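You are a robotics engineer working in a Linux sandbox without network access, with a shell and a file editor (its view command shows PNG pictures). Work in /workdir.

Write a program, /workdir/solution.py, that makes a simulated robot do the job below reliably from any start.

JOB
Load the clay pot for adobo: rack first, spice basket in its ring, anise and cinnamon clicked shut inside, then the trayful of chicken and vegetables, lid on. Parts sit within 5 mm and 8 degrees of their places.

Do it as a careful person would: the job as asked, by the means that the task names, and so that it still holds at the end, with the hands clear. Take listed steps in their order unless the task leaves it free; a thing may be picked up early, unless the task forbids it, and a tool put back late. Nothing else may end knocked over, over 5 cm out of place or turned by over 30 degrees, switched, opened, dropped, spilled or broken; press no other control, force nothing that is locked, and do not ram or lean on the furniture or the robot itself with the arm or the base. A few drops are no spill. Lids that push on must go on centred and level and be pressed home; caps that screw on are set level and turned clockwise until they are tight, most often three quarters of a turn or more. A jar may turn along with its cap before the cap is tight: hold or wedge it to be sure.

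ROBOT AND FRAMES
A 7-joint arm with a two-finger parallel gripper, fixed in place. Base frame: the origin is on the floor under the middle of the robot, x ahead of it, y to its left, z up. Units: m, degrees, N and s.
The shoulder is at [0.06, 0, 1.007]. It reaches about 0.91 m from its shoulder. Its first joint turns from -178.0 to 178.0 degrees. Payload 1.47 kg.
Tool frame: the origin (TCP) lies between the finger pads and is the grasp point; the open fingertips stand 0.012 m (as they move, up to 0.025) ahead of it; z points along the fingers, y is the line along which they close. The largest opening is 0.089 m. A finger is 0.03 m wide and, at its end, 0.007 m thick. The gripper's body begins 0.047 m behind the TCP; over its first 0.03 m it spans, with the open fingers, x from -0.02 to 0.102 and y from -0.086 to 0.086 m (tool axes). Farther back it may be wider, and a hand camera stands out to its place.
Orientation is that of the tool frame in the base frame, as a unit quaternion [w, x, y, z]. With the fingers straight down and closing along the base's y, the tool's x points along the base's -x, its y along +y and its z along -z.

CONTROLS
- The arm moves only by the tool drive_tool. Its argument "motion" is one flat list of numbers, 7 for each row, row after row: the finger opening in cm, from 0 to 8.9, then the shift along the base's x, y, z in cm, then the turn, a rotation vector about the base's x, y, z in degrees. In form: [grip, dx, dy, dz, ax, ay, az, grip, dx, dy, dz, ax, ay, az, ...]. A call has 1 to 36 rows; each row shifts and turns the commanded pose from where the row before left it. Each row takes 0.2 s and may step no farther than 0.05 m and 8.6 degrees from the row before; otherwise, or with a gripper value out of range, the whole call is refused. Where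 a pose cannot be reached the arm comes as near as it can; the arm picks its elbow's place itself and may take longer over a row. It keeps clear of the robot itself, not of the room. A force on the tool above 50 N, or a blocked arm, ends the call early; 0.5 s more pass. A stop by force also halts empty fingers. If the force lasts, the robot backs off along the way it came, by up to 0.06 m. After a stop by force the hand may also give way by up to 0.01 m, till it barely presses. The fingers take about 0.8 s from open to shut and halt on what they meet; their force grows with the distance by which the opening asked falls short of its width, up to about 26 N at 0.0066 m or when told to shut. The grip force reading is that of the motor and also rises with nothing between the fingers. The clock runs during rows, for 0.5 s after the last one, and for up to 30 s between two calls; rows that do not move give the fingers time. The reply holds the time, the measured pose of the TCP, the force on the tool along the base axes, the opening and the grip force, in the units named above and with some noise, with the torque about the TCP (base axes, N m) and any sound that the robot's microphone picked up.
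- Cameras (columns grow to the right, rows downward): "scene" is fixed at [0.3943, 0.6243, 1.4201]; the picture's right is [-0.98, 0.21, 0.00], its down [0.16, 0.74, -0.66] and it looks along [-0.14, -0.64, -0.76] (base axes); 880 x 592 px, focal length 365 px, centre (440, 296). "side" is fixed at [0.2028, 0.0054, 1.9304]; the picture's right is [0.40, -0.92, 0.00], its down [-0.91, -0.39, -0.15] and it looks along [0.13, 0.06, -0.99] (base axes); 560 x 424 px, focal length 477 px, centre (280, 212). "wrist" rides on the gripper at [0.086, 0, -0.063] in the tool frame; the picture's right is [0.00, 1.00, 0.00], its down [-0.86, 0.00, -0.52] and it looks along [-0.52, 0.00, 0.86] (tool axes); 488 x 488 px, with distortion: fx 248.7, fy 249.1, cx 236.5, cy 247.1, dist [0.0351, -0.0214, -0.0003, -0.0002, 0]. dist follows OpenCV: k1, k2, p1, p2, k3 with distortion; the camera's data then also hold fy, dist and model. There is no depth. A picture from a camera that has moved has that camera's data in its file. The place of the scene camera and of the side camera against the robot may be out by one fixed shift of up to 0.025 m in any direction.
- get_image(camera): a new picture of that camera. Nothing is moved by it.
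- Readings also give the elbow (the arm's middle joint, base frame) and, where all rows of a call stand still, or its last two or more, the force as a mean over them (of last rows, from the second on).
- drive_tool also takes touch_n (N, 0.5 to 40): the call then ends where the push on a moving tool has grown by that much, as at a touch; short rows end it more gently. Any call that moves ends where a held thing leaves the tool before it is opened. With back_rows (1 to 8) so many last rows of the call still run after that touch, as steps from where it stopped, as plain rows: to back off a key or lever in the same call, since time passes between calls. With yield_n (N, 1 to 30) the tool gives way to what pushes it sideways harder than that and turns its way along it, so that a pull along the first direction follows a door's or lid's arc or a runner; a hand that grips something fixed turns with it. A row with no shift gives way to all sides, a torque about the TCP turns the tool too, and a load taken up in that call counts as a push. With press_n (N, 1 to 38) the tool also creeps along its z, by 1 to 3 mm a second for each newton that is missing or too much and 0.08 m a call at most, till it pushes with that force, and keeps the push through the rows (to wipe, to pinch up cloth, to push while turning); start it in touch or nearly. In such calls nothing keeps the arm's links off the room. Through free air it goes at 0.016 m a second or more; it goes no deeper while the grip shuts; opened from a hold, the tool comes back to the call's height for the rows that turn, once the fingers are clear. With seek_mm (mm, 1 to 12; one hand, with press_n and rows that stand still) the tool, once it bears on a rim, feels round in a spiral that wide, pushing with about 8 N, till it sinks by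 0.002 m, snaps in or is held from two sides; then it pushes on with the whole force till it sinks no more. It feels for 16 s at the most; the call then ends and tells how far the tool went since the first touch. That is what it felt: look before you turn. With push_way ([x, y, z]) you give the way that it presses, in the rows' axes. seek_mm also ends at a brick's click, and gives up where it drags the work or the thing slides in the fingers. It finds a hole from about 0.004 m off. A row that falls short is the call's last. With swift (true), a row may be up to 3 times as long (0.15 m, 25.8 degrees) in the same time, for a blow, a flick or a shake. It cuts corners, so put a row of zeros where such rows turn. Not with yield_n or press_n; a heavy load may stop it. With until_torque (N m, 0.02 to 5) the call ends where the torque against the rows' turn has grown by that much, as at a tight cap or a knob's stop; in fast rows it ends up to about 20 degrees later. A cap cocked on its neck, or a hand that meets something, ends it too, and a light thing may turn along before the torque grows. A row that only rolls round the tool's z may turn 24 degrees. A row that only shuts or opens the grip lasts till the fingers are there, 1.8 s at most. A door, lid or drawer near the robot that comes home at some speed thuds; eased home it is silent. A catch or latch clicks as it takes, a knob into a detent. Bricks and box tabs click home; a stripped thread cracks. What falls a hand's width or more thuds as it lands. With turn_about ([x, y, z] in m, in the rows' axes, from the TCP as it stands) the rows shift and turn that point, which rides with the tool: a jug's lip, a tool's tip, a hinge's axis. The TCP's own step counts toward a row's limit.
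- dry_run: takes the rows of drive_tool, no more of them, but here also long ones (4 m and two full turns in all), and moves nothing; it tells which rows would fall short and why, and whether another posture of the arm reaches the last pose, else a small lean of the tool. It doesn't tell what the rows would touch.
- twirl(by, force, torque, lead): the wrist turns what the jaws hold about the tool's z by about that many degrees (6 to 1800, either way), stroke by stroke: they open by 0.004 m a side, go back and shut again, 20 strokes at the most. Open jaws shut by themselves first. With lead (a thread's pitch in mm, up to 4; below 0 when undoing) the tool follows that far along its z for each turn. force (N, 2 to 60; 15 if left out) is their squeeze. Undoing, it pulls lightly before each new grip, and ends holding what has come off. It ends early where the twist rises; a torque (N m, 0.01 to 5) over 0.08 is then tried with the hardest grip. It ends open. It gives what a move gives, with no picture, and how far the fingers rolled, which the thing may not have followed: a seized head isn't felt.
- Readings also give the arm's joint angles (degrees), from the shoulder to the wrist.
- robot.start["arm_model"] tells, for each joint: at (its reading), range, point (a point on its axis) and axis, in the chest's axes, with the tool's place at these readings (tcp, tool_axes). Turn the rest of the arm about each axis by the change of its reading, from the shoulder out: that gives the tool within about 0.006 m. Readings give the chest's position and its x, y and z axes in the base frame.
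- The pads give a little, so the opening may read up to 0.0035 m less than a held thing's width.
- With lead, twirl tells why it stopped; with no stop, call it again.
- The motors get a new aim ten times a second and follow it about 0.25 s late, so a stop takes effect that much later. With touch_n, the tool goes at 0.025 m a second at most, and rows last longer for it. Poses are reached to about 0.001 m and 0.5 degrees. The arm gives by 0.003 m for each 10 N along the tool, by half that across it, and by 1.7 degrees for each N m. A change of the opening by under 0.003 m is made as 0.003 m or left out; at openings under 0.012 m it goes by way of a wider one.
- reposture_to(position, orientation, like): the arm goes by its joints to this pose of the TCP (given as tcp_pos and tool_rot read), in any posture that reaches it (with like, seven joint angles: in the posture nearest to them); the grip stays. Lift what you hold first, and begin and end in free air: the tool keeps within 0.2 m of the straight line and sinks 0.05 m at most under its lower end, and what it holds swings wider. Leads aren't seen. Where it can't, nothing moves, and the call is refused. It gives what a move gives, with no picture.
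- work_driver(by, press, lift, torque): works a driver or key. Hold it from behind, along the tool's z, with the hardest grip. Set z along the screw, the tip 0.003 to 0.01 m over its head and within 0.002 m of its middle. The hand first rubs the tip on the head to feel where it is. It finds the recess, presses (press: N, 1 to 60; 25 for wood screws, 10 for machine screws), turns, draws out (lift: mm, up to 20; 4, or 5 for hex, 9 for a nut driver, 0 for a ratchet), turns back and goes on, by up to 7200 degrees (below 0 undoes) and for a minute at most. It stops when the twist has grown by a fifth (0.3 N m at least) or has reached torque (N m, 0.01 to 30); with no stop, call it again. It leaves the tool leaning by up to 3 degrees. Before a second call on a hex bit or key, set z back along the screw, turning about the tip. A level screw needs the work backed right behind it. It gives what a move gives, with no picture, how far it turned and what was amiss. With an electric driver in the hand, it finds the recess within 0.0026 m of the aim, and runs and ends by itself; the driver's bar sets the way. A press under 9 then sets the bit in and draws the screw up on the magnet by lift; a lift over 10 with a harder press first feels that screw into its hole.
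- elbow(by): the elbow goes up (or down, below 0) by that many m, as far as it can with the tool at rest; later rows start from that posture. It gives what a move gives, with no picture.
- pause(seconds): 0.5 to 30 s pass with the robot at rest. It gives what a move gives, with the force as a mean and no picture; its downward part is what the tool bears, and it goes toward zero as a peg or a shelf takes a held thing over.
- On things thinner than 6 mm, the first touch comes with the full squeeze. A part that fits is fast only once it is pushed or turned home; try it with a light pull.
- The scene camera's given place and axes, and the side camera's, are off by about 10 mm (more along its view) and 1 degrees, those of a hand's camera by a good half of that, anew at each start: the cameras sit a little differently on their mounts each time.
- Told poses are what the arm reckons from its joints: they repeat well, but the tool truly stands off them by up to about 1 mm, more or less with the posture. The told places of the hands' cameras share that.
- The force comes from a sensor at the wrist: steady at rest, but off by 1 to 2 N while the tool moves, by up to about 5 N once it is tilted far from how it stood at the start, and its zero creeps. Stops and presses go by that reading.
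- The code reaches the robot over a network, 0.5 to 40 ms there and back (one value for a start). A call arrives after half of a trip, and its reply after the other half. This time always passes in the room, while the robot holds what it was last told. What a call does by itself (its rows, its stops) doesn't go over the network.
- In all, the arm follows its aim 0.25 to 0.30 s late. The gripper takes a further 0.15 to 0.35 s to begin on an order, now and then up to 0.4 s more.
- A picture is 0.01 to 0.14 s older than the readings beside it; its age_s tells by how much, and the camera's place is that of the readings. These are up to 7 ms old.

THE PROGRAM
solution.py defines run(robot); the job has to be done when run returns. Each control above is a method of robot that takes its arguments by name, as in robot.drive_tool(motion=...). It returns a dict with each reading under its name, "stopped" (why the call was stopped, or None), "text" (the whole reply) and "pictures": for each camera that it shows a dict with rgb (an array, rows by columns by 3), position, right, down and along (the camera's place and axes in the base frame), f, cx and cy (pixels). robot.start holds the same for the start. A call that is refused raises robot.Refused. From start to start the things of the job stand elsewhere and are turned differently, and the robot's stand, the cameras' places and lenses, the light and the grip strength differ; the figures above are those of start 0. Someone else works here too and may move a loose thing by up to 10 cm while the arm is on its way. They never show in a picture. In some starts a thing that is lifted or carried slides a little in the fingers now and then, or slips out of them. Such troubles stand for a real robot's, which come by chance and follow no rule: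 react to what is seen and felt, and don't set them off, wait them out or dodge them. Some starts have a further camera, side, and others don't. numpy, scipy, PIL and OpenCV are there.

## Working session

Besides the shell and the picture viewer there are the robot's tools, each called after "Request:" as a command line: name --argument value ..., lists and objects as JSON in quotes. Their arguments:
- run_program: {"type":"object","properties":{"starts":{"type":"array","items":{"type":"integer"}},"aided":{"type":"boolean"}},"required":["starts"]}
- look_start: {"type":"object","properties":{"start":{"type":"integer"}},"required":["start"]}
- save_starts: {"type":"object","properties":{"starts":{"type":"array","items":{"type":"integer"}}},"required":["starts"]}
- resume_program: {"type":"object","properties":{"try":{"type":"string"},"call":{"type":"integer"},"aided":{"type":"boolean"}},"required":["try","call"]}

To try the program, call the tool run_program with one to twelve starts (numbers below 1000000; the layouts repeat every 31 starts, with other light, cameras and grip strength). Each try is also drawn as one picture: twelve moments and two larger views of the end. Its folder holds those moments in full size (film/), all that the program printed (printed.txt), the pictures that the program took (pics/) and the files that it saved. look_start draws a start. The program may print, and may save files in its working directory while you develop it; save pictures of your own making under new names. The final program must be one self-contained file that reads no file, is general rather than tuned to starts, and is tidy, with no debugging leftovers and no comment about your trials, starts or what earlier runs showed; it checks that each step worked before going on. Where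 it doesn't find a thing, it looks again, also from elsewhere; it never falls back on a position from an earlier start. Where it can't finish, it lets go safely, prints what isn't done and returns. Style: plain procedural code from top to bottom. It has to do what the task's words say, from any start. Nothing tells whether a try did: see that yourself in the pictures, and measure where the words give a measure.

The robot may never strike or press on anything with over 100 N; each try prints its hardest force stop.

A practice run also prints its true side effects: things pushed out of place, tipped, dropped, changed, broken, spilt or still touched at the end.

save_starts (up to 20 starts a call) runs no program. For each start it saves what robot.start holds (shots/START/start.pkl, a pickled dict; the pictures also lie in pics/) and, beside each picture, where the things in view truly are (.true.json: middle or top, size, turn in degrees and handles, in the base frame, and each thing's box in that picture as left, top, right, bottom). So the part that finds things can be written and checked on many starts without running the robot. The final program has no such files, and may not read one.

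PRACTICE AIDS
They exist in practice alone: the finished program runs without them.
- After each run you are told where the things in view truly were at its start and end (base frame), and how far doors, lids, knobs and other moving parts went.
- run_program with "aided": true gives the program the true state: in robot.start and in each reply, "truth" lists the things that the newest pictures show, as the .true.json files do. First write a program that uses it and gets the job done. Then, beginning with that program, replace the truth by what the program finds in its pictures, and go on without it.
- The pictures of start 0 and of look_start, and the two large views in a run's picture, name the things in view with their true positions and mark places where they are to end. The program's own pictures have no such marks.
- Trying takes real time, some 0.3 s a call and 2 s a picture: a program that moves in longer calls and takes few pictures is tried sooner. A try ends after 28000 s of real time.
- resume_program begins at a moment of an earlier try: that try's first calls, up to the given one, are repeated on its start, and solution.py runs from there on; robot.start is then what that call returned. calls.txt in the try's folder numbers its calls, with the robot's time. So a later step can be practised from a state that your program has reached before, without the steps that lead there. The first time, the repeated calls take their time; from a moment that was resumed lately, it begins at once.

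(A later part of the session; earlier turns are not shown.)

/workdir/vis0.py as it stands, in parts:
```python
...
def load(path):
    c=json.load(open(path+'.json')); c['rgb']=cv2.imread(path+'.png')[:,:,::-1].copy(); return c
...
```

View /workdir/v/a.png

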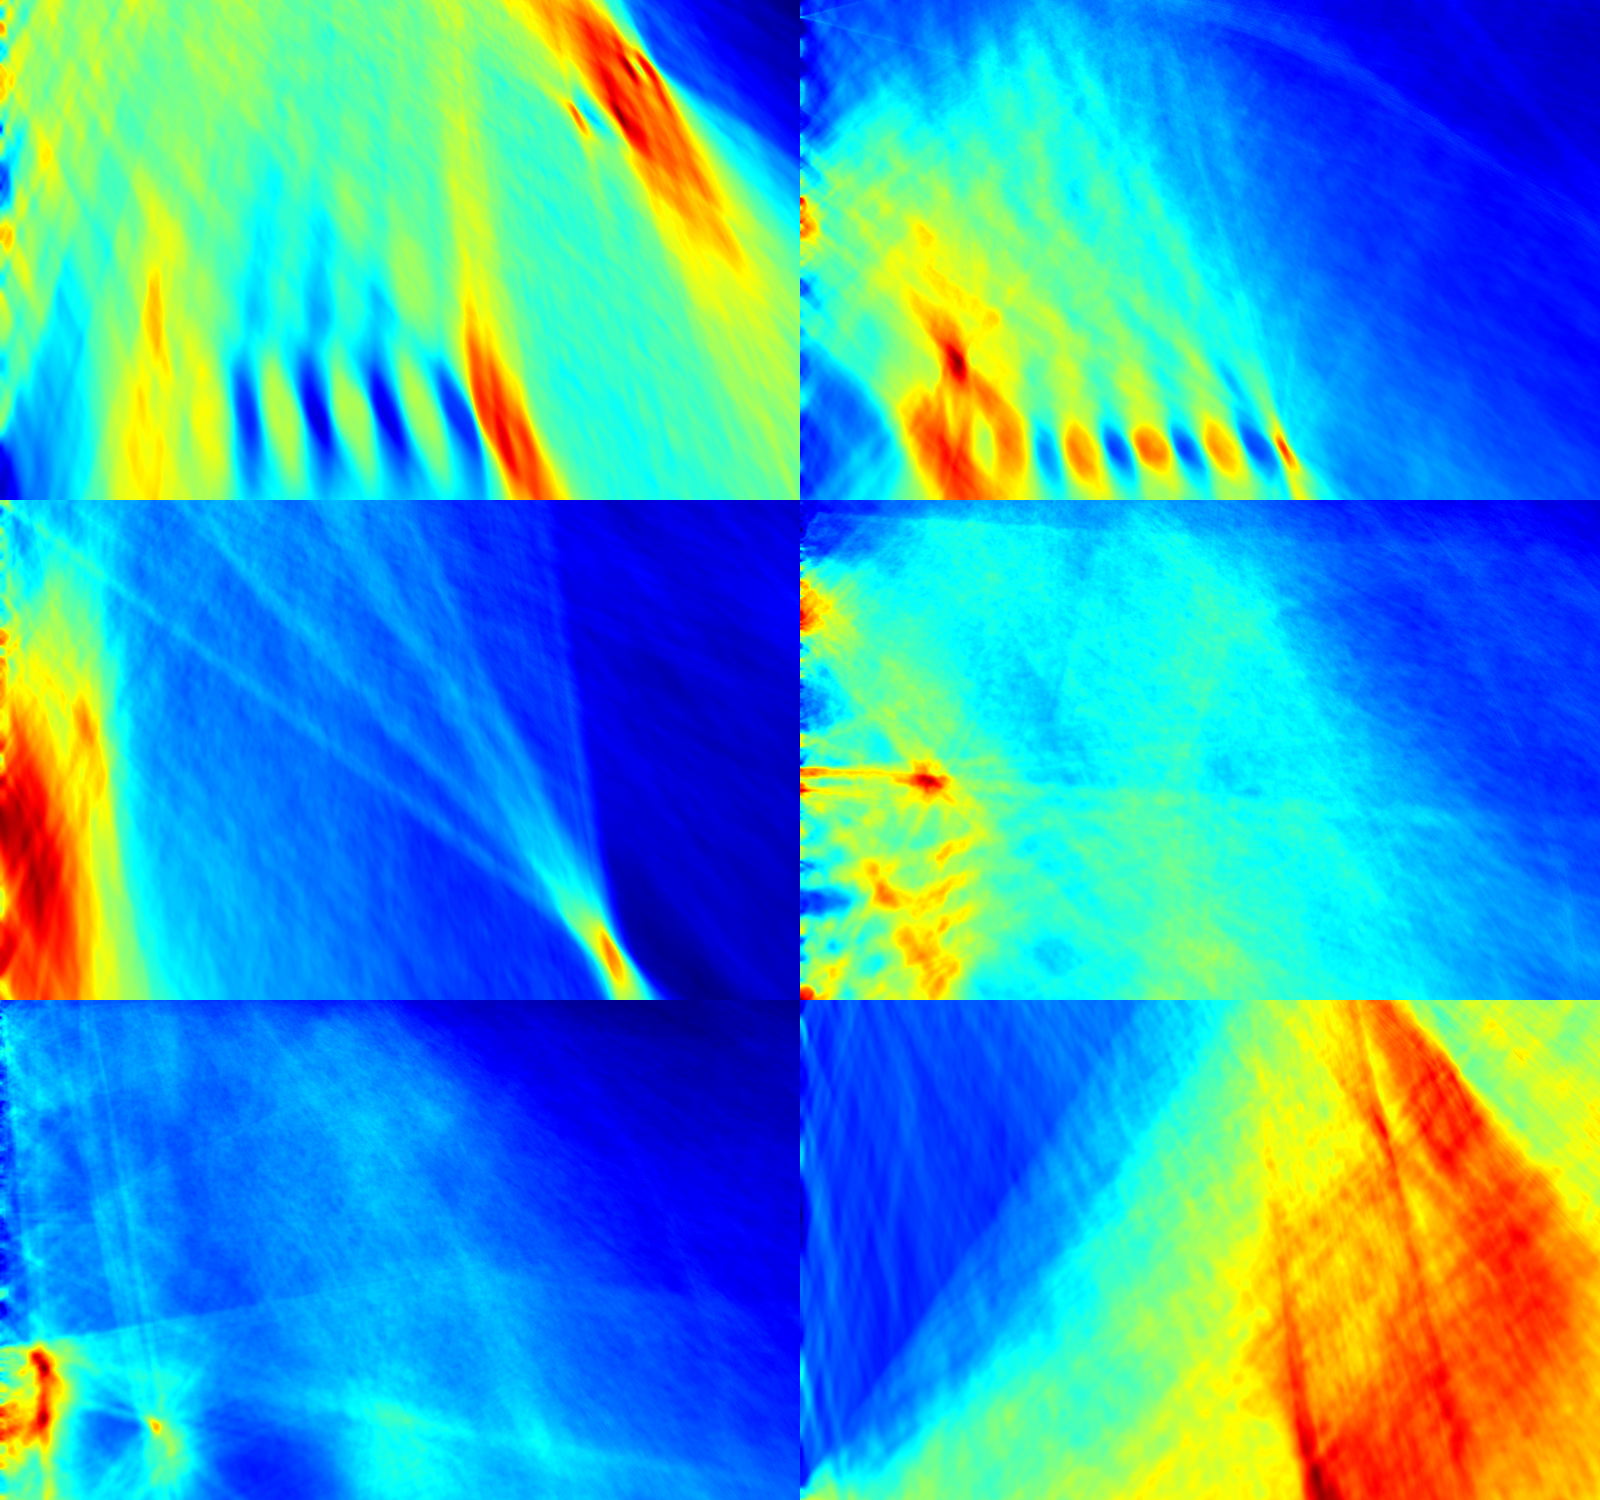

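```bash
cd /workdir; cat > p_head.py <<'E'
from types import SimpleNamespace

import cv2
import numpy as np
from scipy.optimize import least_squares
from scipy.spatial.transform import Rotation

SHOULDER = np.array([0.06, 0.0])
UP = np.array([0.0, 0.0, 1.0])
now = SimpleNamespace()


def spin(degrees):
    return cv2.Rodrigues(np.radians(np.asarray(degrees, float)))[0]


def unit(degrees):
    return np.array([np.cos(np.radians(degrees)), np.sin(np.radians(degrees))])


def angle(vector):
    return np.degrees(np.arctan2(vector[1], vector[0]))


def wrap(degrees):
    return (degrees + 180) % 360 - 180


def bearing(point):
    return angle(point[:2] - SHOULDER)


def hand_axes(heading, lean):
    return spin([0, 0, heading]) @ spin([0, -lean, 0]) @ np.diag([1.0, -1.0, -1.0])


def tcp():
    return np.array(now.reply["tcp_pos"])


def tool_axes():
    w, x, y, z = now.reply["tool_rot"]
    return Rotation.from_quat([x, y, z, w]).as_matrix()


def attitude():
    axes = tool_axes()
    heading = angle(axes[:, 1]) + 90
    return heading, np.degrees(np.arctan2(axes[:2, 2] @ unit(heading), -axes[2, 2]))


def arm_chain(joints):
    model = now.robot.start["arm_model"]
    turn, shift = np.eye(3), np.array(now.robot.start["chest position"])
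    points, axes = [], []
    for axis, point, change in zip(np.array(model["axis"]), np.array(model["point"]), joints - model["at"]):
        points.append(shift + turn @ point)
        axes.append(turn @ axis)
        step = spin(axis * change)
        shift, turn = shift + turn @ (point - step @ point), turn @ step
    return shift + turn @ model["tcp"], turn @ np.array(model["tool_axes"]).T, np.array(points), np.array(axes)


def posture(point, heading, lean):
    wanted = hand_axes(heading, lean)
    joints = np.array([bearing(point), 20, 0, 80, 0, 70, wrap(bearing(point) - heading)], float)
    free = [0, 1, 3, 4, 5, 6]
    for _ in range(25):
        at, turn, points, axes = arm_chain(joints)
        miss = np.r_[point - at, 0.2 * Rotation.from_matrix(wanted @ turn.T).as_rotvec()]
        if np.linalg.norm(miss) < 3e-4:
            inside = (joints > [-170, -60, -1, 31, -110, 12, -165]) & (joints < [170, 100, 1, 166, 110, 150, 165])
            return joints if inside.all() else None
        slope = np.vstack([np.cross(axes, at - points).T, 0.2 * axes.T])[:, free]
        step = np.degrees(slope.T @ np.linalg.solve(slope @ slope.T + 1e-5 * np.eye(6), miss))
        joints[free] += step * min(1, 20 / np.abs(step).max())
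    return None


def finger_tip(width):
    return np.sqrt(0.055 ** 2 - (width / 2 - 0.008) ** 2) - 0.030


def hand_balls(width):
    tip, half = finger_tip(width), width / 2
    knuckle = np.array([0.046 + 0.4 * width, -0.044 - 3.2 * width ** 2])
    balls = [(0.092, 0, -0.084, 0.021), (-0.046, 0, -0.094, 0.013), (-0.046, 0, -0.110, 0.013)]
    balls += [(0, 0, z, 0.042) for z in np.arange(-0.29, -0.14, 0.035)]
    for side in (-1, 1):
        balls += [(x, side * (half + 0.0035), tip - 0.0035, 0.0035) for x in (-0.012, 0, 0.012)]
        balls += [(x, side * (half + 0.007), tip - back, 0.007) for x in (-0.008, 0.008) for back in (0.017, 0.029, 0.041)]
        root = np.array([half + 0.010, tip - 0.053])
        balls += [(0, side * y, z, 0.008) for y, z in np.linspace(root, knuckle, 4)]
        balls += [(0, side * 0.028, -0.071, 0.024), (0, side * 0.02, -0.115, 0.033)]
    return np.array(balls)


def tcp_for(point, heading, lean, width, bite):
    pad = np.array([[x, 0, finger_tip(width) - back] for x in np.linspace(-0.015, 0.015, 13)
                    for back in np.linspace(0, 0.03, 13)]) @ hand_axes(heading, lean).T
    low = pad[:, 2].min()
    return point - np.r_[pad[pad[:, 2] < low + bite, :2].mean(0), low]


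def room_gaps(points):
    ahead = (points[:, :2] - now.card) @ unit(now.facing)
    along = (points[:, :2] - now.card) @ unit(now.facing + 90)
    height = points[:, 2] - now.table
    card = np.max([np.abs(along) - 0.21, 0.488 * height - 0.873 * ahead, -ahead, height - 0.266], axis=0)
    return np.minimum(card, 0.196 - ahead)


def pot_gaps(points):
    section = np.c_[np.linalg.norm(points[:, :2] - now.pot, axis=1), points[:, 2] - now.table]
    gaps = []
    for start, end, thick in (((0.105, 0.008), (0.121, 0.067), 0.005), ((0.128, 0.068), (0.128, 0.080), 0.003)):
        run = np.subtract(end, start)
        share = np.clip((section - start) @ run / (run @ run), 0, 1)
        gaps.append(np.linalg.norm(section - start - share[:, None] * run, axis=1) - thick)
    return np.min(gaps, axis=0)


def post_gaps(points, posts):
    gaps = np.full(len(points), 1.0)
    for x, y, radius, top in posts:
        gaps = np.minimum(gaps, np.maximum(np.hypot(points[:, 0] - x, points[:, 1] - y) - radius, points[:, 2] - top))
    return gaps


def clearances(point, heading, lean, width, posts, rises=(0, 0.015, 0.04, 0.09)):
    balls = hand_balls(width)
    points = np.vstack([point + rise * UP + balls[:, :3] @ hand_axes(heading, lean).T for rise in rises])
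    radii = np.tile(balls[:, 3], len(rises))
    return [(gaps - radii).min() for gaps in (room_gaps(points), pot_gaps(points), post_gaps(points, posts))]


def send(rows, **options):
    for first in range(0, len(rows), 36):
        now.reply = now.robot.drive_tool(motion=[float(v) for row in rows[first:first + 36] for v in row], **options)
        if now.reply.get("heard"):
            print("   heard", now.reply["heard"])
        if now.reply["stopped"]:
            break
    return not now.reply["stopped"]


def move(point, heading=None, lean=None, step=0.03, **options):
    start, axes, (heading0, lean0) = tcp(), tool_axes(), attitude()
    if heading is None:
        heading, lean = heading0, lean0
    heading0 = bearing(start) + wrap(heading0 - bearing(start))
    heading = bearing(point) + wrap(heading - bearing(point))
    count = int(max(np.linalg.norm(point - start) / step, np.hypot(heading - heading0, lean - lean0) / 7)) + 1
    rows = []
    for share in np.arange(1, count + 1) / count:
        turned = hand_axes(heading0 + share * (heading - heading0), lean0 + share * (lean - lean0))
        rows.append([100 * now.opening, *(100 * (point - start) / count),
                     *Rotation.from_matrix(turned @ axes.T).as_rotvec(degrees=True)])
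        axes = turned
    ok = send(rows + [[100 * now.opening, 0, 0, 0, 0, 0, 0]] * 2, **options)
    r = now.reply
    print("   move", np.round(point, 4), round(heading), round(lean), "off", np.round(1000 * (tcp() - point), 1), "F", r.get("mean force", r["force"]), "w", r["width"], np.round(r["joint angles"]), r["t"], (r["stopped"] or "")[:90])
    return ok


def grip(opening):
    now.opening = opening
    send([[100 * opening, 0, 0, 0, 0, 0, 0]] * 3)
    print("   grip", opening, now.reply["width"], now.reply["force"])
    return now.reply["width"]


def swing(point, heading, lean):
    x, y, z, w = Rotation.from_matrix(hand_axes(heading, lean)).as_quat()
    joints = posture(point, heading, lean)
    if joints is None:
        joints = posture(point, bearing(point), 0)
        joints[6] = wrap(bearing(point) - heading)
        print("   no posture")
    now.reply = now.robot.reposture_to(position=[float(v) for v in point], orientation=[w, x, y, z], like=[float(v) for v in joints])
    print("   swing", np.round(point, 4), round(heading), round(lean), np.round(now.reply["joint angles"]), now.reply["stopped"])
    move(point, heading, lean)


def in_lane(point, height):
    ahead = (point[:2] - now.card) @ unit(now.facing)
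    return np.r_[point[:2] - max(0, ahead + 0.10) * unit(now.facing), now.table + height]
E
cat > e4.py <<'E'
import pickle
N = dict(rack="braising rack", basket="spice basket", anise="large star anise", cinnamon="thick cinnamon quill", cap="spice basket lid",
         drumstick="plump drumstick", shiitake="large shiitake cap", onion="red onion half", ginger="ginger chunk", garlic="small garlic head", lid="clay pot lid", pot="clay pot")
# width, open, tip height over foot, bite, radius, height
K = dict(rack=(0.064, 0.089, 0.010, 0.016, 0.096, 0.026), basket=(0.056, 0.074, 0.022, 0.016, 0.028, 0.038), anise=(0.026, 0.045, 0.001, 0.008, 0.014, 0.009),
         cinnamon=(0.015, 0.038, 0.001, 0.009, 0.016, 0.010), cap=(0.018, 0.04, 0.0125, 0.01, 0.031, 0.023), drumstick=(0.018, 0.045, 0.004, 0.02, 0.025, 0.04),
         shiitake=(0.042, 0.06, 0.002, 0.015, 0.022, 0.021), onion=(0.047, 0.064, 0.002, 0.015, 0.024, 0.025), ginger=(0.026, 0.046, 0.002, 0.015, 0.02, 0.019),
         garlic=(0.041, 0.06, 0.008, 0.02, 0.021, 0.039), lid=(0.035, 0.07, 0.034, 0.018, 0.123, 0.053))
AXIS = dict(drumstick=35, ginger=150, cinnamon=-90)
LOG = []
def snap(tag):
    r = now.robot.get_image(camera="wrist")
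    p = dict(r["pictures"]["wrist"]); p["rgb"] = cv2.imencode(".png", p["rgb"])[1]
    LOG.append(dict(tag=tag, pic=p, truth=r["truth"], tcp=tcp(), axes=tool_axes(), width=now.reply["width"]))
    for t in r["truth"]:
        old = min([o for o in now.known if o["name"] == t["name"]] or [None], key=lambda o: 0 if o is None else np.linalg.norm(np.subtract(o["centre"], t["centre"])))
        if old is None: now.known.append(dict(t)); continue
        d = np.subtract(t["centre"], old["centre"])
        if np.linalg.norm(d) > 0.004 and t["name"] != now.busy: print("MOVED", tag, t["name"], old["centre"], old["yaw"], "->", t["centre"], t["yaw"], t["tilt"], "t", now.reply["t"])
        old.update(t)
    return r["truth"]
def thing(kind, near=None):
    a = [t for t in now.known if t["name"] == N[kind]]
    if near is None: return max(a, key=lambda t: np.linalg.norm(np.array(t["centre"][:2]) - now.pot))
    return min(a, key=lambda t: np.linalg.norm(np.array(t["centre"]) - near))
def posts(skip):
    out = []
    for t in now.known:
        k = [k for k in K if N[k] == t["name"]]
        if k and t is not skip and k[0] not in ("rack",): out.append((*t["centre"][:2], K[k[0]][4], t["foot_top_z"][1] - (0.025 if k[0] == "lid" else 0)))
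    return out
def best(options):
    for cost, point, heading, lean in sorted(options, key=lambda o: o[0]):
        if all(posture(point + r * UP, heading, lean) is not None for r in (0, 0.1)): return cost, point, heading, lean
    raise RuntimeError("no plan")
def penalty(c):
    return 3000 * max(0, 0.015 - c[0]) + 5000 * max(0, 0.004 - c[1]) + 2000 * max(0, 0.006 - c[2])
def pick(kind):
    width, wide, tip, bite, radius, height = K[kind]
    t = thing(kind)
    for attempt in range(6):
        c = np.array(t["centre"]); foot = t["foot_top_z"][0] if kind != "drumstick" else t["centre"][2] - 0.018
        point = np.r_[c[:2], foot + tip]
        axis = t["yaw"] + AXIS.get(kind, 0)
        if kind == "drumstick": point[:2] -= 0.03 * unit(axis)
        opts = []
        for h in (np.r_[axis + np.arange(-24, 25, 8), axis + 180 + np.arange(-24, 25, 8)] if kind in AXIS else bearing(c) + np.arange(-150, 151, 10)):
            for lean in range(0, 52, 3):
                p = tcp_for(point, h, lean, width, bite)
                if np.linalg.norm((p - 0.247 * hand_axes(h, lean)[:, 2])[:2] - SHOULDER) > 0.73: continue
                cl = clearances(p, h, lean, wide, posts(t))
                off = abs(wrap(2 * (h - axis)) / 2) if kind in AXIS else 0
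                opts.append((lean + 0.02 * abs(wrap(h - bearing(c))) + penalty(cl) + 0.04 * off ** 2, p, h, lean))
        cost, p, h, lean = best(opts)
        print("PICK", kind, t["centre"], t["yaw"], t["tilt"], "cost %.1f" % cost, round(h), lean, np.round(clearances(p, h, lean, wide, posts(t)), 3))
        if np.linalg.norm(tcp()[:2] - p[:2]) > 0.15 or abs(wrap(attitude()[0] - h)) > 60:
            move(np.r_[tcp()[:2], 0.90]); move(in_lane(tcp(), 0.18)); grip(wide); swing(in_lane(p, 0.18), h, lean)
            snap("lane " + kind)
        else:
            grip(wide)
        move(p + 0.10 * UP, h, lean); snap("over " + kind)
        if np.linalg.norm(np.array(t["centre"]) - c) > 0.004: continue
        move(p + 0.04 * UP); snap("near " + kind)
        if np.linalg.norm(np.array(t["centre"]) - c) > 0.004: move(p + 0.10 * UP); continue
        move(p, touch_n=4); snap("at " + kind)
        now.busy = N[kind]
        w = grip(0); snap("shut " + kind); rel(t)
        ok = move(p + 0.03 * UP); snap("lift " + kind); rel(t)
        if ok: ok = move(np.r_[p[:2], 0.89]); snap("high " + kind); rel(t)
        if ok and now.reply["width"] > 0.005: return t
        print("LOST at pick", kind, now.reply["text"].split("\n")[0], t)
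        grip(wide); move(p + 0.10 * UP); snap("lost " + kind); print(t)
    raise RuntimeError("cannot pick")
def rel(t):
    print("      in hand", np.round(1000 * (np.array(t["centre"]) - tcp()) @ tool_axes()), t["tilt"], round(wrap(t["yaw"] - attitude()[0])))
def put(kind, t, xy, foot, axis=None, radius=0.0):
    lean = attitude()[1]; wide = K[kind][0] + 0.01
    def offset(h): return hand_axes(h, lean) @ tool_axes().T @ (np.array(t["centre"]) - tcp())
    opts = []
    half = K[kind][5] / 2
    for h in ([attitude()[0] + axis - (t["yaw"] + AXIS[kind])] if axis is not None else bearing(xy) + np.arange(-160, 161, 10)):
        for drop in (np.arange(0, 0.04, 0.004) if radius else [0]):
            p = np.r_[xy, foot + half + drop] - offset(h)
            cl = clearances(p, h, lean, wide, posts(t))
            opts.append((0.02 * abs(wrap(h - attitude()[0])) + penalty(cl) + 1000 * drop, p, h, lean))
    cost, p, h, lean = best(opts)
    print("PUT", kind, "cost %.1f" % cost, round(h), round(lean), np.round(p, 3), np.round(clearances(p, h, lean, wide, posts(t)), 3))
    ok = move(in_lane(tcp(), 0.15)); snap("carry " + kind); rel(t)
    if ok: ok = move(np.r_[p[:2], 0.89], h, lean); snap("above " + kind); rel(t)
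    if ok:
        p[:2] += xy - np.array(t["centre"][:2])
        ok = move(p + 0.018 * UP); snap("close " + kind); rel(t)
    if not ok or now.reply["width"] < 0.005:
        print("LOST in carry", kind, t); grip(0.06); move(np.r_[tcp()[:2], 0.92]); snap("lost " + kind); print(t); return False
    p[:2] = tcp()[:2] + xy - np.array(t["centre"][:2])
    move(p - (0.005 if kind in ("rack", "basket", "cap", "lid") else 0) * UP, touch_n=4, step=0.003)
    if kind == "cap":
        send([[0, 0, 0, 0, 0, 0, 0]] * 5, press_n=18, push_way=[0, 0, -1]); print(now.reply["text"].replace("\n", " | "))
    snap("set " + kind); rel(t)
    grip(min(0.089, now.reply["width"] + (0.008 if radius or kind in ("anise", "cinnamon") else 0.016)))
    move(np.r_[tcp()[:2], 0.89]); snap("done " + kind); print("DONE", t, "aim", np.round(xy, 3))
    now.busy = None
    return True
def run(robot):
    now.robot, now.reply, now.opening, now.table, now.busy = robot, robot.start, 0.089, 0.74, None
    now.known = [dict(t) for t in robot.start["truth"]]
    try:
        move(np.r_[tcp()[:2], 1.12])
        for az in (55, 15, -25):
            swing(np.r_[SHOULDER + 0.46 * unit(az), 1.13], az, 31); snap("survey")
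        card = [t for t in now.known if t["name"] == "leaflet"][0]
        now.facing = card["yaw"] + 90; now.card = np.array(card["centre"][:2]) - 0.096 * unit(now.facing)
        pot = [t for t in now.known if t["name"] == "clay pot"][0]; now.pot = np.array(pot["centre"][:2])
        for turn, lean, back, z in ((0, 15, 0.04, 0.96), (-100, 10, 0.03, 0.93), (100, 10, 0.03, 0.93), (150, 0, 0.01, 0.93), (40, 30, 0.0, 0.98)):
            h = bearing(now.pot) + turn
            swing(np.r_[now.pot - back * unit(h), z], h, lean); snap("calib")
        right = pot["yaw"]
        def place(x, y): return now.pot + x * unit(right) + y * unit(right + 90)
        plan = [("rack", (0, 0), 0.748, None), ("basket", (0, 0), 0.755, None), ("anise", (0, 0), 0.795, None), ("cinnamon", (0, 0), 0.785, None), ("cap", (0, 0), 0.786, None),
                ("drumstick", (-0.01, 0.061), 0.756, right + 180), ("drumstick", (-0.01, -0.061), 0.756, right), ("shiitake", (0.056, 0.042), 0.756, None), ("shiitake", (0.06, -0.04), 0.756, None),
                ("onion", (-0.066, -0.018), 0.756, None), ("ginger", (-0.068, 0.021), 0.756, None), ("garlic", (0.07, 0), 0.756, None), ("lid", (0, 0), 0.813, None)]
        for kind, (x, y), foot, axis in plan:
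            for attempt in range(3):
                t = pick(kind)
                now.pot = np.array(pot["centre"][:2])
                xy = place(x, y)
                if kind in ("basket",): xy = np.array(thing("rack")["centre"][:2])
                if kind in ("anise", "cinnamon", "cap"): xy = np.array(thing("basket")["centre"][:2])
                if put(kind, t, xy, foot, axis, np.hypot(x, y)): break
    finally:
        pickle.dump(LOG, open("log.pkl", "wb"))
        print("." * 3000)
E
cat p_head.py e4.py > solution.py
```

```text
(no output)
```

Request:
run_program --starts '[0]' --aided true

```text
start 0: the program ran to its end; ended at 526 s after 418 calls; force stops 0; side effects: adobo leg1 on the floor; adobo cap1 on the floor; adobo cap1 broken; picture: runs/008_start0/film.png
truly, at the start (base frame, m): clay pot middle [0.404, 0.024, 0.781], turned -91.0 degrees; braising rack middle [0.642, -0.395, 0.753], turned 90.0 degrees; spice basket middle [0.645, 0.304, 0.763], turned 95.0 degrees; clay pot lid middle [0.402, -0.334, 0.767], turned 89.0 degrees; large star anise middle [0.593, 0.464, 0.748], turned -75.0 degrees; thick cinnamon quill middle [0.667, 0.468, 0.749], turned 93.0 degrees; plump drumstick middle [0.384, 0.268, 0.762], turned -35.0 degrees; plump drumstick middle [0.387, 0.341, 0.762], turned -28.0 degrees; large shiitake cap middle [0.345, 0.406, 0.755], turned -88.0 degrees; large shiitake cap middle [0.365, 0.472, 0.755], turned -18.0 degrees; small garlic head middle [0.419, 0.408, 0.763], turned -88.0 degrees; ginger chunk middle [0.488, 0.311, 0.753], turned -59.0 degrees; red onion half middle [0.465, 0.465, 0.756], turned -58.0 degrees; spice basket lid middle [0.637, 0.394, 0.755], turned 95.0 degrees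; yellow tray middle [0.408, 0.368, 0.747], turned -88.0 degrees
truly, at the end (base frame, m): clay pot middle [0.404, 0.024, 0.781], turned -91.0 degrees; braising rack middle [0.405, 0.024, 0.761], turned 89.0 degrees; spice basket middle [0.406, 0.024, 0.774], turned 51.0 degrees; clay pot lid middle [0.405, 0.025, 0.839], turned 87.0 degrees; large star anise middle [0.407, 0.024, 0.763], turned -73.0 degrees; thick cinnamon quill middle [0.407, 0.023, 0.773], turned -20.0 degrees; plump drumstick middle [0.384, 0.268, 0.762], turned -35.0 degrees; plump drumstick middle [0.266, 0.61, 0.014], turned 175.0 degrees; large shiitake cap middle [0.345, 0.406, 0.755], turned -88.0 degrees; large shiitake cap middle [0.019, 0.716, 0.009], turned -150.0 degrees; small garlic head middle [0.402, -0.044, 0.774], turned -73.0 degrees; ginger chunk middle [0.426, 0.089, 0.764], turned -152.0 degrees; red onion half middle [0.382, 0.091, 0.767], turned -25.0 degrees; spice basket lid middle [0.406, 0.024, 0.798], turned 125.0 degrees; leaflet middle [0.647, 0.015, 0.873], turned -90.0 degrees; yellow tray middle [0.408, 0.368, 0.747], turned -88.0 degrees
..............................................................................................................................................................................................................................................................................................................................................................................................................................................................................................................................................................................................................................................................................................................................................................................................................................................................................................................................................................................................................................................................................................................................................................................................................................................................................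.....................................................................................................................................................................................................................................................................................................................................................................................................................................................................................................................................................................................................................................................................................................................................................................................................................................................................................................................................................................................................................................................................................................................................................................................................................................................................................................................
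```

```bash
cd /workdir; grep -v '^\.\.\.' runs/008_start0/printed.txt | cut -c1-210 | awk '/PICK cap/,/PICK ginger/' | grep -v swing | head -120
```

```text
PICK cap [0.635, 0.395, 0.755] 96.0 0 cost 42.4 14 42 [0.017 0.204 0.048]
   move [0.4011 0.0291 0.9   ] -46 45 off [-0.3 -0.1 -0.5] F [0.12, -0.56, 0.35] w 0.0205 [ 46. -28. -19. 162. -70.  57. 122.] 171.8 
   move [0.383 0.029 0.92 ] -46 45 off [ 0.3  0.3 -0.1] F [-0.2, -0.45, 0.25] w 0.0205 [ 47. -35. -16. 164. -65.  62. 118.] 172.9 
   grip 0.04 0.0396 [0.4, -0.3, -0.2]
   move [0.383  0.3935 0.92  ] 14 42 off [ 0.2 -0.8 -1.2] F [0.56, -0.17, 0.36] w 0.0396 [ 55.  -2.   0. 137. -70.  28. 100.] 177.1 
   move [0.6293 0.3935 0.8851] 14 42 off [-0.1  0.5 -0. ] F [0.85, -0.11, 0.32] w 0.0396 [ 37.  31.  -3. 102. -60.  14.  75.] 179.9 
   move [0.6293 0.3935 0.8251] 14 42 off [-0.5  0.1  0.8] F [0.45, 0.01, 0.1] w 0.0396 [ 42.  38. -11. 100. -70.   8.  88.] 181.3 
   move [0.6293 0.3935 0.7851] 14 42 off [ 0.4 -0.5 -0.6] F [0.39, -0.24, 0.26] w 0.0396 [ 46.  44. -18.  96. -78.   3. 100.] 184.0 
   grip 0 0.0176 [0.7, -0.3, 1.1]
      in hand [-15.  -0.  26.] 0 82
   move [0.6293 0.3935 0.8151] 14 42 off [ 0.2 -0.4 -0.9] F [0.37, -0.28, 0.6] w 0.0176 [ 43.  40. -13.  99. -71.   7.  91.] 187.0 
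      in hand [-16.  -1.  26.] 1 82
   move [0.6293 0.3935 0.89  ] 14 42 off [0.3 0.2 0.1] F [0.28, -0.34, 0.25] w 0.0176 [ 37.  30.  -3. 102. -59.  14.  74.] 188.6 
      in hand [-16.  -1.  26.] 1 82
PUT cap cost 0.6 44 42 [0.402 0.019 0.828] [0.081 0.037 0.007]
   move [0.383  0.3937 0.89  ] 14 42 off [-0.2  0.1  0.2] F [0.28, -0.19, 0.28] w 0.0176 [ 57.   3.  -1. 136. -77.  27. 108.] 191.5 
      in hand [-15.  -1.  26.] 1 82
   move [0.4024 0.0193 0.89  ] 44 42 off [-0.1 -0.8 -0.2] F [-0.01, -0.42, 0.18] w 0.0176 [  62.  -28.  -87.  145. -151.  -25.   83.] 195.1 
      in hand [-15.   0.  26.] 1 81
   move [0.4014 0.0203 0.8456] 44 42 off [-0.   1.2  0.3] F [0.54, -0.27, -0.37] w 0.0176 [  73.  -34. -100.  147. -154.  -17.   79.] 196.5 
      in hand [-15.   1.  25.] 1 81
   move [0.4014 0.0205 0.8226] 44 42 off [-0.1  0.8  5.1] F [-0.4, -0.2, 2.2] w 0.0176 [  76.  -37. -105.  147. -155.  -14.   77.] 198.9 stopped in row 9: the force on the tool changed by as much as was asked; 
   heard snap
t: 200.4 | tcp_pos: [0.401, 0.0207, 0.826] | tool_rot: [-0.138, 0.863, 0.351, 0.338] | force: [-1.4, -0.2, 16.5] | mean force: [-1.75, -0.78, 13.66] | torque: [0.11, 0.03, 0.09] | width: 0.0176 | grasp_force: 2
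      in hand [-15.   0.  26.] 0 81
   grip 0.033600000000000005 0.0341 [0.2, -0.1, 0.6]
   move [0.4009 0.0204 0.89  ] 44 43 off [ 0.7  0.1 -5.8] F [-0.07, -0.08, 0.73] w 0.0341 [  63.  -28.  -89.  146. -148.  -24.   78.] 204.8 
DONE {'name': 'spice basket lid', 'centre': [0.406, 0.024, 0.798], 'size': [0.062, 0.062, 0.023], 'yaw': 125.0, 'tilt': 0, 'foot_top_z': [0.786, 0.809]} aim [0.406 0.024]
PICK drumstick [0.387, 0.341, 0.762] -28.0 86 cost 0.8 7 0 [0.206 0.114 0.011]
   move [0.4016 0.0205 0.9   ] 44 43 off [-0.2  0.5 -0.2] F [0.38, 0.06, 0.67] w 0.0341 [  58.  -26.  -84.  146. -146.  -27.   79.] 206.1 
   move [0.383 0.021 0.92 ] 44 43 off [-0.2 -0.2  0.4] F [-0.11, -0.19, 0.53] w 0.0341 [  44.  -26.  -70.  147. -149.  -31.   84.] 207.3 
   grip 0.045 0.0449 [0.3, -0.3, 0.1]
   move [0.3572 0.3373 0.92  ] 7 0 off [-0.  -0.6  0.3] F [0.28, -0.07, 0.23] w 0.0449 [ 51.  -1.  -2. 126.  -0.  55.  42.] 213.8 
   move [0.3572 0.3373 0.873 ] 7 0 off [ 0.1  0.3 -0.1] F [0.25, 0.12, -0.16] w 0.0449 [ 50.   4.  -2. 129.   0.  47.  41.] 215.3 
   move [0.3572 0.3373 0.813 ] 7 0 off [-0.4 -0.1 -0.5] F [0.2, 0.13, 0.37] w 0.0449 [ 50.  10.  -1. 132.   0.  37.  41.] 216.7 
   move [0.3572 0.3373 0.773 ] 7 0 off [-0.3  0.1  0.1] F [0.31, 0.03, 0.37] w 0.0449 [ 50.  16.  -1. 133.   1.  31.  41.] 219.3 
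   grip 0 0.0211 [0.6, 0.3, 0.4]
      in hand [30. -1. 11.] 86 -37
   move [0.3572 0.3373 0.803 ] 7 0 off [ 0.2  0.6 -0.3] F [0.05, -0.43, 0.05] w 0.0211 [ 49.  12.  -1. 132.   0.  36.  41.] 222.5 
      in hand [30. -0. 11.] 86 -38
   move [0.3572 0.3373 0.89  ] 7 0 off [-0.3 -0.3  0.3] F [-0.19, -0.54, 0.02] w 0.0211 [ 49.   2.  -0. 128.   0.  50.  41.] 224.1 
      in hand [30. -0. 11.] 86 -38
PUT drumstick cost 33.3 92 0 [0.467 0.003 0.811] [0.014 0.018 0.004]
   move [0.3569 0.337  0.89  ] 7 0 off [ 0.  -0.1  0.1] F [0.08, -0.18, -0.19] w 0.0211 [ 49.   2.  -0. 128.   0.  50.  41.] 225.3 
      in hand [30. -0. 11.] 86 -38
   move [0.4665 0.0026 0.89  ] 92 0 off [-0.2  0.3 -0.3] F [0.31, -0.39, -0.21] w 0.0211 [ 31.  -7. -30. 137.  -5.  49. -88.] 228.9 
      in hand [341. -67.   9.] 86 -123
   move [ 0.5447 -0.3055  0.8293] 92 0 off [-0.4  0.3 -0.3] F [0.28, -0.12, -0.6] w 0.0211 [  -3.   34.  -35.  101.   23.   52. -139.] 232.2 
      in hand [ 579. -137.   65.] 86 -127
   move [ 0.6255 -0.5403  0.8113] 92 0 off [-21.1  64.2   5.5] F [0.5, 0.1, -0.3] w 0.0211 [ -37.   76.  -21.   22.   20.   83. -137.] 246.9 
      in hand [ 753. -191.   51.] 86 -127
   grip 0.0291 0.0288 [0.4, -0.5, 0.5]
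   move [ 0.6046 -0.4759  0.89  ] 92 0 off [ -2.1   1.4 -37.1] F [0.0, -0.3, 0.9] w 0.0288 [ -38.   74.  -18.   20.   17.   86. -136.] 249.5 
DONE {'name': 'plump drumstick', 'centre': [0.384, 0.268, 0.762], 'size': [0.038, 0.042, 0.104], 'yaw': -35.0, 'tilt': 86, 'foot_top_z': [0.738, 0.786]} aim [0.465 0.033]
PICK drumstick [0.603, -0.462, 0.758] 55.0 86 cost 36.0 294 12 [0.015 0.342 0.073]
   move [ 0.6025 -0.4745  0.9   ] 92 0 off [ -0.7   1.1 -41.6] F [-0.1, -0.1, 0.3] w 0.0288 [ -38.   72.  -18.   22.   17.   86. -137.] 250.4 
   move [ 0.383  -0.4734  0.92  ] 92 0 off [-0.1 -0.5 -0.3] F [-0.15, -0.08, 0.22] w 0.0288 [ -38.   23.  -20.   96.    8.   62. -153.] 253.1 
   grip 0.045 0.0449 [-0.1, 0.2, 0.1]
   move [ 0.383  -0.4897  0.92  ] -66 12 off [-0.7  0.5  0. ] F [0.1, -0.24, 0.13] w 0.0449 [-55.  17.  -2. 107.  -2.  45.  11.] 259.8 
   move [ 0.602  -0.4897  0.8716] -66 12 off [ 0.6 -0.4 -0.4] F [0.41, -0.12, 0.49] w 0.0449 [-40.  52.  -1.  59.  -5.  59.  28.] 262.4 
   move [ 0.602  -0.4897  0.8116] -66 12 off [-0.3 -0.  -0.2] F [0.51, -0.17, 0.22] w 0.0449 [-41.  55.   0.  63.  -7.  51.  29.] 263.8 
   move [ 0.602  -0.4897  0.7716] -66 12 off [-0.4  0.2  0.5] F [0.24, -0.39, 0.3] w 0.0449 [-41.  59.   0.  63.  -7.  47.  29.] 266.4 
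   grip 0 0.0196 [0.0, 0.1, 0.8]
      in hand [-34.  -2.   8.] 86 136
   move [ 0.602  -0.4897  0.8016] -66 12 off [-0.5 -0.3 -0.9] F [-0.01, 0.16, 0.01] w 0.0196 [-41.  56.   0.  63.  -6.  50.  29.] 269.5 
      in hand [-33.  -2.   8.] 86 135
   move [ 0.602  -0.4897  0.89  ] -66 12 off [ 0.2 -0.5  0.6] F [0.03, -0.09, -0.13] w 0.0196 [-40.  51.  -0.  57.  -6.  61.  28.] 271.1 
      in hand [-34.  -2.   8.] 86 139
PUT drumstick cost 3.6 -265 12 [0.342 0.066 0.791] [0.111 0.004 0.009]
   move [ 0.383  -0.4902  0.89  ] -66 12 off [ 0.   0.3 -0.7] F [-0.35, 0.06, -0.33] w 0.0196 [-53.  19.  -3. 109.  -2.  40.  11.] 273.7 
      in hand [-34.  -2.   7.] 86 138
   move [0.3421 0.0663 0.89  ] 95 12 off [-0.3  1.2 -0.7] F [0.07, 0.11, -0.43] w 0.0196 [ -13.  -32.   18.  158.   27.   56. -108.] 279.5 
      in hand [-519.  -16.  -99.] 86 -23
   move [0.3133 0.5614 0.8086] 95 12 off [0.2 0.7 0.8] F [0.49, 0.13, -0.57] w 0.0196 [ 34.  38.  34. 102. -22.  37. -17.] 284.0 
      in hand [-987.  -31. -279.] 86 -23
   move [0.2847 1.0572 0.7906] 95 12 off [  10.  -319.7   11.7] F [0.1, 0.0, -1.0] w 0.0196 [ 69.  80.  12.  19.  -7.  69. -23.] 301.5 
      in hand [-1153.   -29.  -339.] 86 -23
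   heard thud
   grip 0.0276 0.0273 [0.1, -0.1, 0.3]
   move [0.2947 0.7376 0.89  ] 95 13 off [ -0.6  -2.2 -47.5] F [0.3, -0.3, 0.5] w 0.0273 [ 68.  75.  12.  23.  -7.  71. -23.] 304.2 
DONE {'name': 'plump drumstick', 'centre': [0.372, -0.46, 0.875], 'size': [0.038, 0.042, 0.104], 'yaw': 72.0, 'tilt': 86, 'foot_top_z': [0.851, 0.899]} aim [0.343 0.035]
PICK shiitake [0.365, 0.472, 0.755] -18.0 0 cost 0.0 57 0 [0.243 0.272 0.018]
   move [0.2941 0.7354 0.9   ] 95 13 off [ -1.   -1.4 -39.3] F [0.2, -0.9, 1.2] w 0.0273 [ 69.  70.   8.  29.  -2.  69. -24.] 305.5 
   move [0.2931 0.734  0.92  ] 95 13 off [ -0.3  -2.  -40. ] F [0.2, -0.3, 0.1] w 0.0273 [ 69.  69.   8.  26.  -2.  72. -24.] 306.4 
   grip 0.06 0.0605 [0.1, -0.4, 0.4]
   move [0.365 0.472 0.92 ] 57 0 off [ 0.1 -0.6 -0.2] F [-0.16, 0.15, 0.39] w 0.0605 [57. 20. -0. 99.  0. 61. -0.] 311.6 
MOVED lane shiitake plump drumstick [0.372, -0.46, 0.875] 72.0 -> [0.384, 0.268, 0.762] -35.0 86 t 311.6
   move [0.365  0.472  0.8694] 57 0 off [0.4 0.2 0.4] F [0.23, -0.02, -0.04] w 0.0605 [ 57.  23.   0. 102.   0.  54.  -0.] 313.0 
   move [0.365  0.472  0.8094] 57 0 off [-0.2  0.5  0.3] F [0.28, -0.03, 0.48] w 0.0605 [ 57.  29.   0. 105.  -0.  46.   0.] 314.6 
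   move [0.365  0.472  0.7694] 57 0 off [-0.1 -0.7 -0.1] F [0.11, -0.05, 0.4] w 0.0605 [ 56.  33.   1. 106.  -0.  41.   0.] 317.2 
   grip 0 0.0381 [0.0, -0.7, 2.7]
      in hand [ 0. -0. 15.] 0 -75
   move [0.365  0.472  0.7994] 57 0 off [-0.1 -0.4 -0.6] F [-0.02, -0.31, 0.33] w 0.0381 [ 56.  30.   1. 106.  -1.  45.   0.] 320.6 
      in hand [ 0. -0. 16.] 0 -75
   move [0.365 0.472 0.89 ] 57 0 off [-0.3  0.   0. ] F [-0.18, -0.3, 0.42] w 0.0381 [ 56.  22.   2. 101.  -1.  57.   1.] 322.4 
      in hand [ 1. -0. 15.] 0 -75
PUT shiitake cost 1.8 145 0 [ 0.446 -0.033  0.781] [0.017 0.005 0.019]
   move [0.3647 0.472  0.89  ] 57 0 off [-0.1 -0.1 -0.2] F [0.0, -0.15, 0.16] w 0.0381 [ 56.  22.   2. 101.  -1.  57.   1.] 323.7 
      in hand [ 0.  0. 15.] 0 -75
   move [ 0.446 -0.033  0.89 ] 145 0 off [-0.1 -0.4 -0.5] F [-0.28, -0.68, -0.06] w 0.0381 [  29.  -11.  -33.  141.   -9.   49. -143.] 328.3 
      in hand [356. 368.  10.] 0 -163
   move [ 0.526  -0.5378  0.7995] -215 0 off [-2.1  0.2  2.2] F [0.07, -0.04, 0.34] w 0.0381 [-30.  74. -56.  44.  54.  80. 149.] 340.3 
      in hand [684. 674.  49.] 0 127
   move [ 0.6239 -0.9763  0.7815] -215 0 off [-100.7  419.7   18.9] F [-0.1, -0.5, 0.1] w 0.0381 [-43.  80. -46.  20.  45.  85. 157.] 346.0 
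      in hand [699. 686.  40.] 0 127
   grip 0.0461 0.0455 [-0.2, -0.5, 0.2]
   move [ 0.5233 -0.5565  0.89  ] -215 0 off [ -2.1   1.6 -49.8] F [-0.4, -0.3, 0.1] w 0.0455 [-48.  70. -11.  28.  10.  82. 162.] 348.9 
DONE {'name': 'large shiitake cap', 'centre': [0.345, 0.406, 0.755], 'size': [0.043, 0.041, 0.021], 'yaw': -88.0, 'tilt': 0, 'foot_top_z': [0.744, 0.765]} aim [ 0.445 -0.033]
PICK shiitake [0.528, -0.551, 0.751] 69.0 0 cost 3.0 -50 3 [0.074 0.401 0.077]
   move [ 0.5212 -0.5549  0.9   ] -215 0 off [ -0.9   2.1 -40.6] F [-0.1, -0.2, 0.5] w 0.0455 [-48.  73. -10.  20.  10.  87. 163.] 350.9 
   move [ 0.383  -0.5528  0.92  ] -215 0 off [ 0.  -0.5  0.9] F [-0.16, -0.02, 0.39] w 0.0455 [-49.  37. -15.  74.  10.  70. 150.] 353.9 
   grip 0.06 0.0596 [0.0, -0.1, 0.2]
   move [ 0.383  -0.5505  0.92  ] -50 3 off [ 0.  -0.5  0.3] F [-0.15, -0.27, 0.59] w 0.0596 [-59.  33.  -0.  80.   1.  64. -10.] 360.6 
   move [ 0.5275 -0.5505  0.8662] -50 3 off [ 0.3 -0.4  0. ] F [0.22, 0.07, 0.52] w 0.0596 [-50.  62.  -0.  39.   0.  76.   0.] 362.8 
   move [ 0.5275 -0.5505  0.8062] -50 3 off [-0.6  0.7 -0.2] F [0.29, 0.19, 0.24] w 0.0596 [-50.  63.  -0.  47.   0.  67.   0.] 364.4 
   move [ 0.5275 -0.5505  0.7662] -50 3 off [ 0.2 -0.2  0.2] F [-0.15, -0.03, 0.36] w 0.0596 [-50.  66.  -0.  48.   0.  63.   0.] 367.0 
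   grip 0 0.0372 [-0.2, 0.2, 1.3]
      in hand [-1. -0. 16.] 1 119
   move [ 0.5275 -0.5505  0.7962] -50 3 off [ 0.2 -0.  -0.3] F [-0.34, 0.15, 0.35] w 0.0372 [-49.  64.  -0.  47.   0.  66.  -0.] 370.1 
      in hand [-0.  0. 16.] 1 119
```

```bash
cd /workdir; grep -E '^(PICK|PUT|MOVED|DONE|LOST)' runs/008_start0/printed.txt | cut -c1-200 | head -16; ls runs/008_start0; python3 -c "
import pickle
L=pickle.load(open('runs/008_start0/log.pkl','rb'))
for l in L[:12]: print(l['tag'],[t for t in l['truth'] if t['name']=='leaflet'])
"
```

```text
MOVED survey leaflet [0.647, 0.015, 0.873] -90.0 -> [0.579, -0.15, 1.583] -90.0 0 t 13.8
MOVED calib leaflet [0.579, -0.15, 1.583] -90.0 -> [0.647, 0.015, 0.873] -90.0 0 t 16.6
PICK rack [0.642, -0.395, 0.753] 90.0 0 cost 109.0 46 30 [-0.011  0.28   0.047]
PUT rack cost 0.0 44 30 [0.402 0.021 0.783] [0.051 0.027 0.134]
DONE {'name': 'braising rack', 'centre': [0.405, 0.024, 0.761], 'size': [0.192, 0.192, 0.026], 'yaw': 89.0, 'tilt': 0, 'foot_top_z': [0.748, 0.774]} aim [0.404 0.024]
PICK basket [0.645, 0.304, 0.763] 95.0 0 cost 48.6 -3 48 [0.015 0.141 0.012]
PUT basket cost 0.9 -46 48 [0.402 0.027 0.803] [0.063 0.009 0.099]
DONE {'name': 'spice basket', 'centre': [0.406, 0.024, 0.774], 'size': [0.056, 0.056, 0.038], 'yaw': 51.0, 'tilt': 0, 'foot_top_z': [0.755, 0.793]} aim [0.405 0.024]
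PICK anise [0.593, 0.464, 0.748] -75.0 0 cost 0.4 61 0 [0.02  0.292 0.015]
PUT anise cost 3.5 64 0 [0.406 0.025 0.821] [0.072 0.068 0.004]
DONE {'name': 'large star anise', 'centre': [0.407, 0.024, 0.763], 'size': [0.028, 0.028, 0.009], 'yaw': -72.0, 'tilt': 0, 'foot_top_z': [0.759, 0.768]} aim [0.406 0.024]
PICK cinnamon [0.664, 0.47, 0.749] -103.0 90 cost 112.1 -5 45 [-0.006  0.304  0.013]
PUT cinnamon cost 23.9 -46 45 [0.401 0.029 0.814] [ 0.077  0.02  -0.006]
DONE {'name': 'thick cinnamon quill', 'centre': [0.407, 0.023, 0.773], 'size': [0.01, 0.015, 0.031], 'yaw': -16.0, 'tilt': 90, 'foot_top_z': [0.768, 0.778]} aim [0.406 0.024]
PICK cap [0.635, 0.395, 0.755] 96.0 0 cost 42.4 14 42 [0.017 0.204 0.048]
PUT cap cost 0.6 44 42 [0.402 0.019 0.828] [0.081 0.037 0.007]
calls.txt
film
film.png
log.pkl
pics
printed.txt
solution.py
survey []
survey [{'name': 'leaflet', 'centre': [0.647, 0.015, 0.873], 'size': [0.42, 0.193, 0.265], 'yaw': -90.0, 'tilt': 0, 'foot_top_z': [0.74, 1.005]}]
survey [{'name': 'leaflet', 'centre': [0.647, 0.015, 0.873], 'size': [0.42, 0.193, 0.265], 'yaw': -90.0, 'tilt': 0, 'foot_top_z': [0.74, 1.005]}, {'name': 'leaflet', 'centre': [0.579, -0.15, 1.583], 'size': [0.42, 0.193, 0.265], 'yaw': -90.0, 'tilt': 0, 'foot_top_z': [1.45, 1.715]}]
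calib [{'name': 'leaflet', 'centre': [0.647, 0.015, 0.873], 'size': [0.42, 0.193, 0.265], 'yaw': -90.0, 'tilt': 0, 'foot_top_z': [0.74, 1.005]}]
calib [{'name': 'leaflet', 'centre': [0.647, 0.015, 0.873], 'size': [0.42, 0.193, 0.265], 'yaw': -90.0, 'tilt': 0, 'foot_top_z': [0.74, 1.005]}]
calib [{'name': 'leaflet', 'centre': [0.647, 0.015, 0.873], 'size': [0.42, 0.193, 0.265], 'yaw': -90.0, 'tilt': 0, 'foot_top_z': [0.74, 1.005]}]
calib [{'name': 'leaflet', 'centre': [0.647, 0.015, 0.873], 'size': [0.42, 0.193, 0.265], 'yaw': -90.0, 'tilt': 0, 'foot_top_z': [0.74, 1.005]}]
calib [{'name': 'leaflet', 'centre': [0.647, 0.015, 0.873], 'size': [0.42, 0.193, 0.265], 'yaw': -90.0, 'tilt': 0, 'foot_top_z': [0.74, 1.005]}]
lane rack []
over rack [{'name': 'leaflet', 'centre': [0.647, 0.015, 0.873], 'size': [0.42, 0.193, 0.265], 'yaw': -90.0, 'tilt': 0, 'foot_top_z': [0.74, 1.005]}]
near rack [{'name': 'leaflet', 'centre': [0.647, 0.015, 0.873], 'size': [0.42, 0.193, 0.265], 'yaw': -90.0, 'tilt': 0, 'foot_top_z': [0.74, 1.005]}]
at rack [{'name': 'leaflet', 'centre': [0.647, 0.015, 0.873], 'size': [0.42, 0.193, 0.265], 'yaw': -90.0, 'tilt': 0, 'foot_top_z': [0.74, 1.005]}]
```

```bash
cd /workdir; python3 - <<'E'
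s=open('e4.py').read()
a=s.index('    for t in r["truth"]:'); b=s.index('    return r["truth"]')
s=s[:a]+'''    T = [t for t in r["truth"] if t["centre"][2] < 1.3]
    for t in T:
        olds = [o for o in now.known if o["name"] == t["name"]]
        twins = [u for u in T if u["name"] == t["name"]]
        if not olds: now.known.append(dict(t)); continue
        if len(twins) == 2 and len(olds) == 2: old = olds[[u is t for u in twins].index(True)]
        elif len(twins) == 2: now.known = [o for o in now.known if o["name"] != t["name"]] + [dict(u) for u in twins]; continue
        else: old = min(olds, key=lambda o: min(np.linalg.norm(np.subtract(o["centre"], t["centre"])), np.linalg.norm(tcp() - t["centre"]) - 0.03 if o is now.busy else 9))
        d = np.subtract(t["centre"], old["centre"])
        if np.linalg.norm(d) > 0.004 and old is not now.busy: print("MOVED", tag, t["name"], old["centre"], old["yaw"], "->", t["centre"], t["yaw"], t["tilt"], "t", now.reply["t"])
        old.update(t)
'''+s[b:]
s=s.replace('now.busy = N[kind]','now.busy = t').replace('[dict(t) for t in robot.start["truth"]]','[dict(t) for t in robot.start["truth"] if t["centre"][2] < 1.3]')
s=s.replace('        move(np.r_[tcp()[:2], 1.12])\n','')
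s=s.replace('''    if ok:
        p[:2] += xy''','''    if ok and np.linalg.norm(xy - np.array(t["centre"][:2])) > 0.03: ok = False
    if ok:
        p[:2] += xy''')
open('e4.py','w').write(s)
E
cat p_head.py e4.py > solution.py
```

```text
(no output)
```

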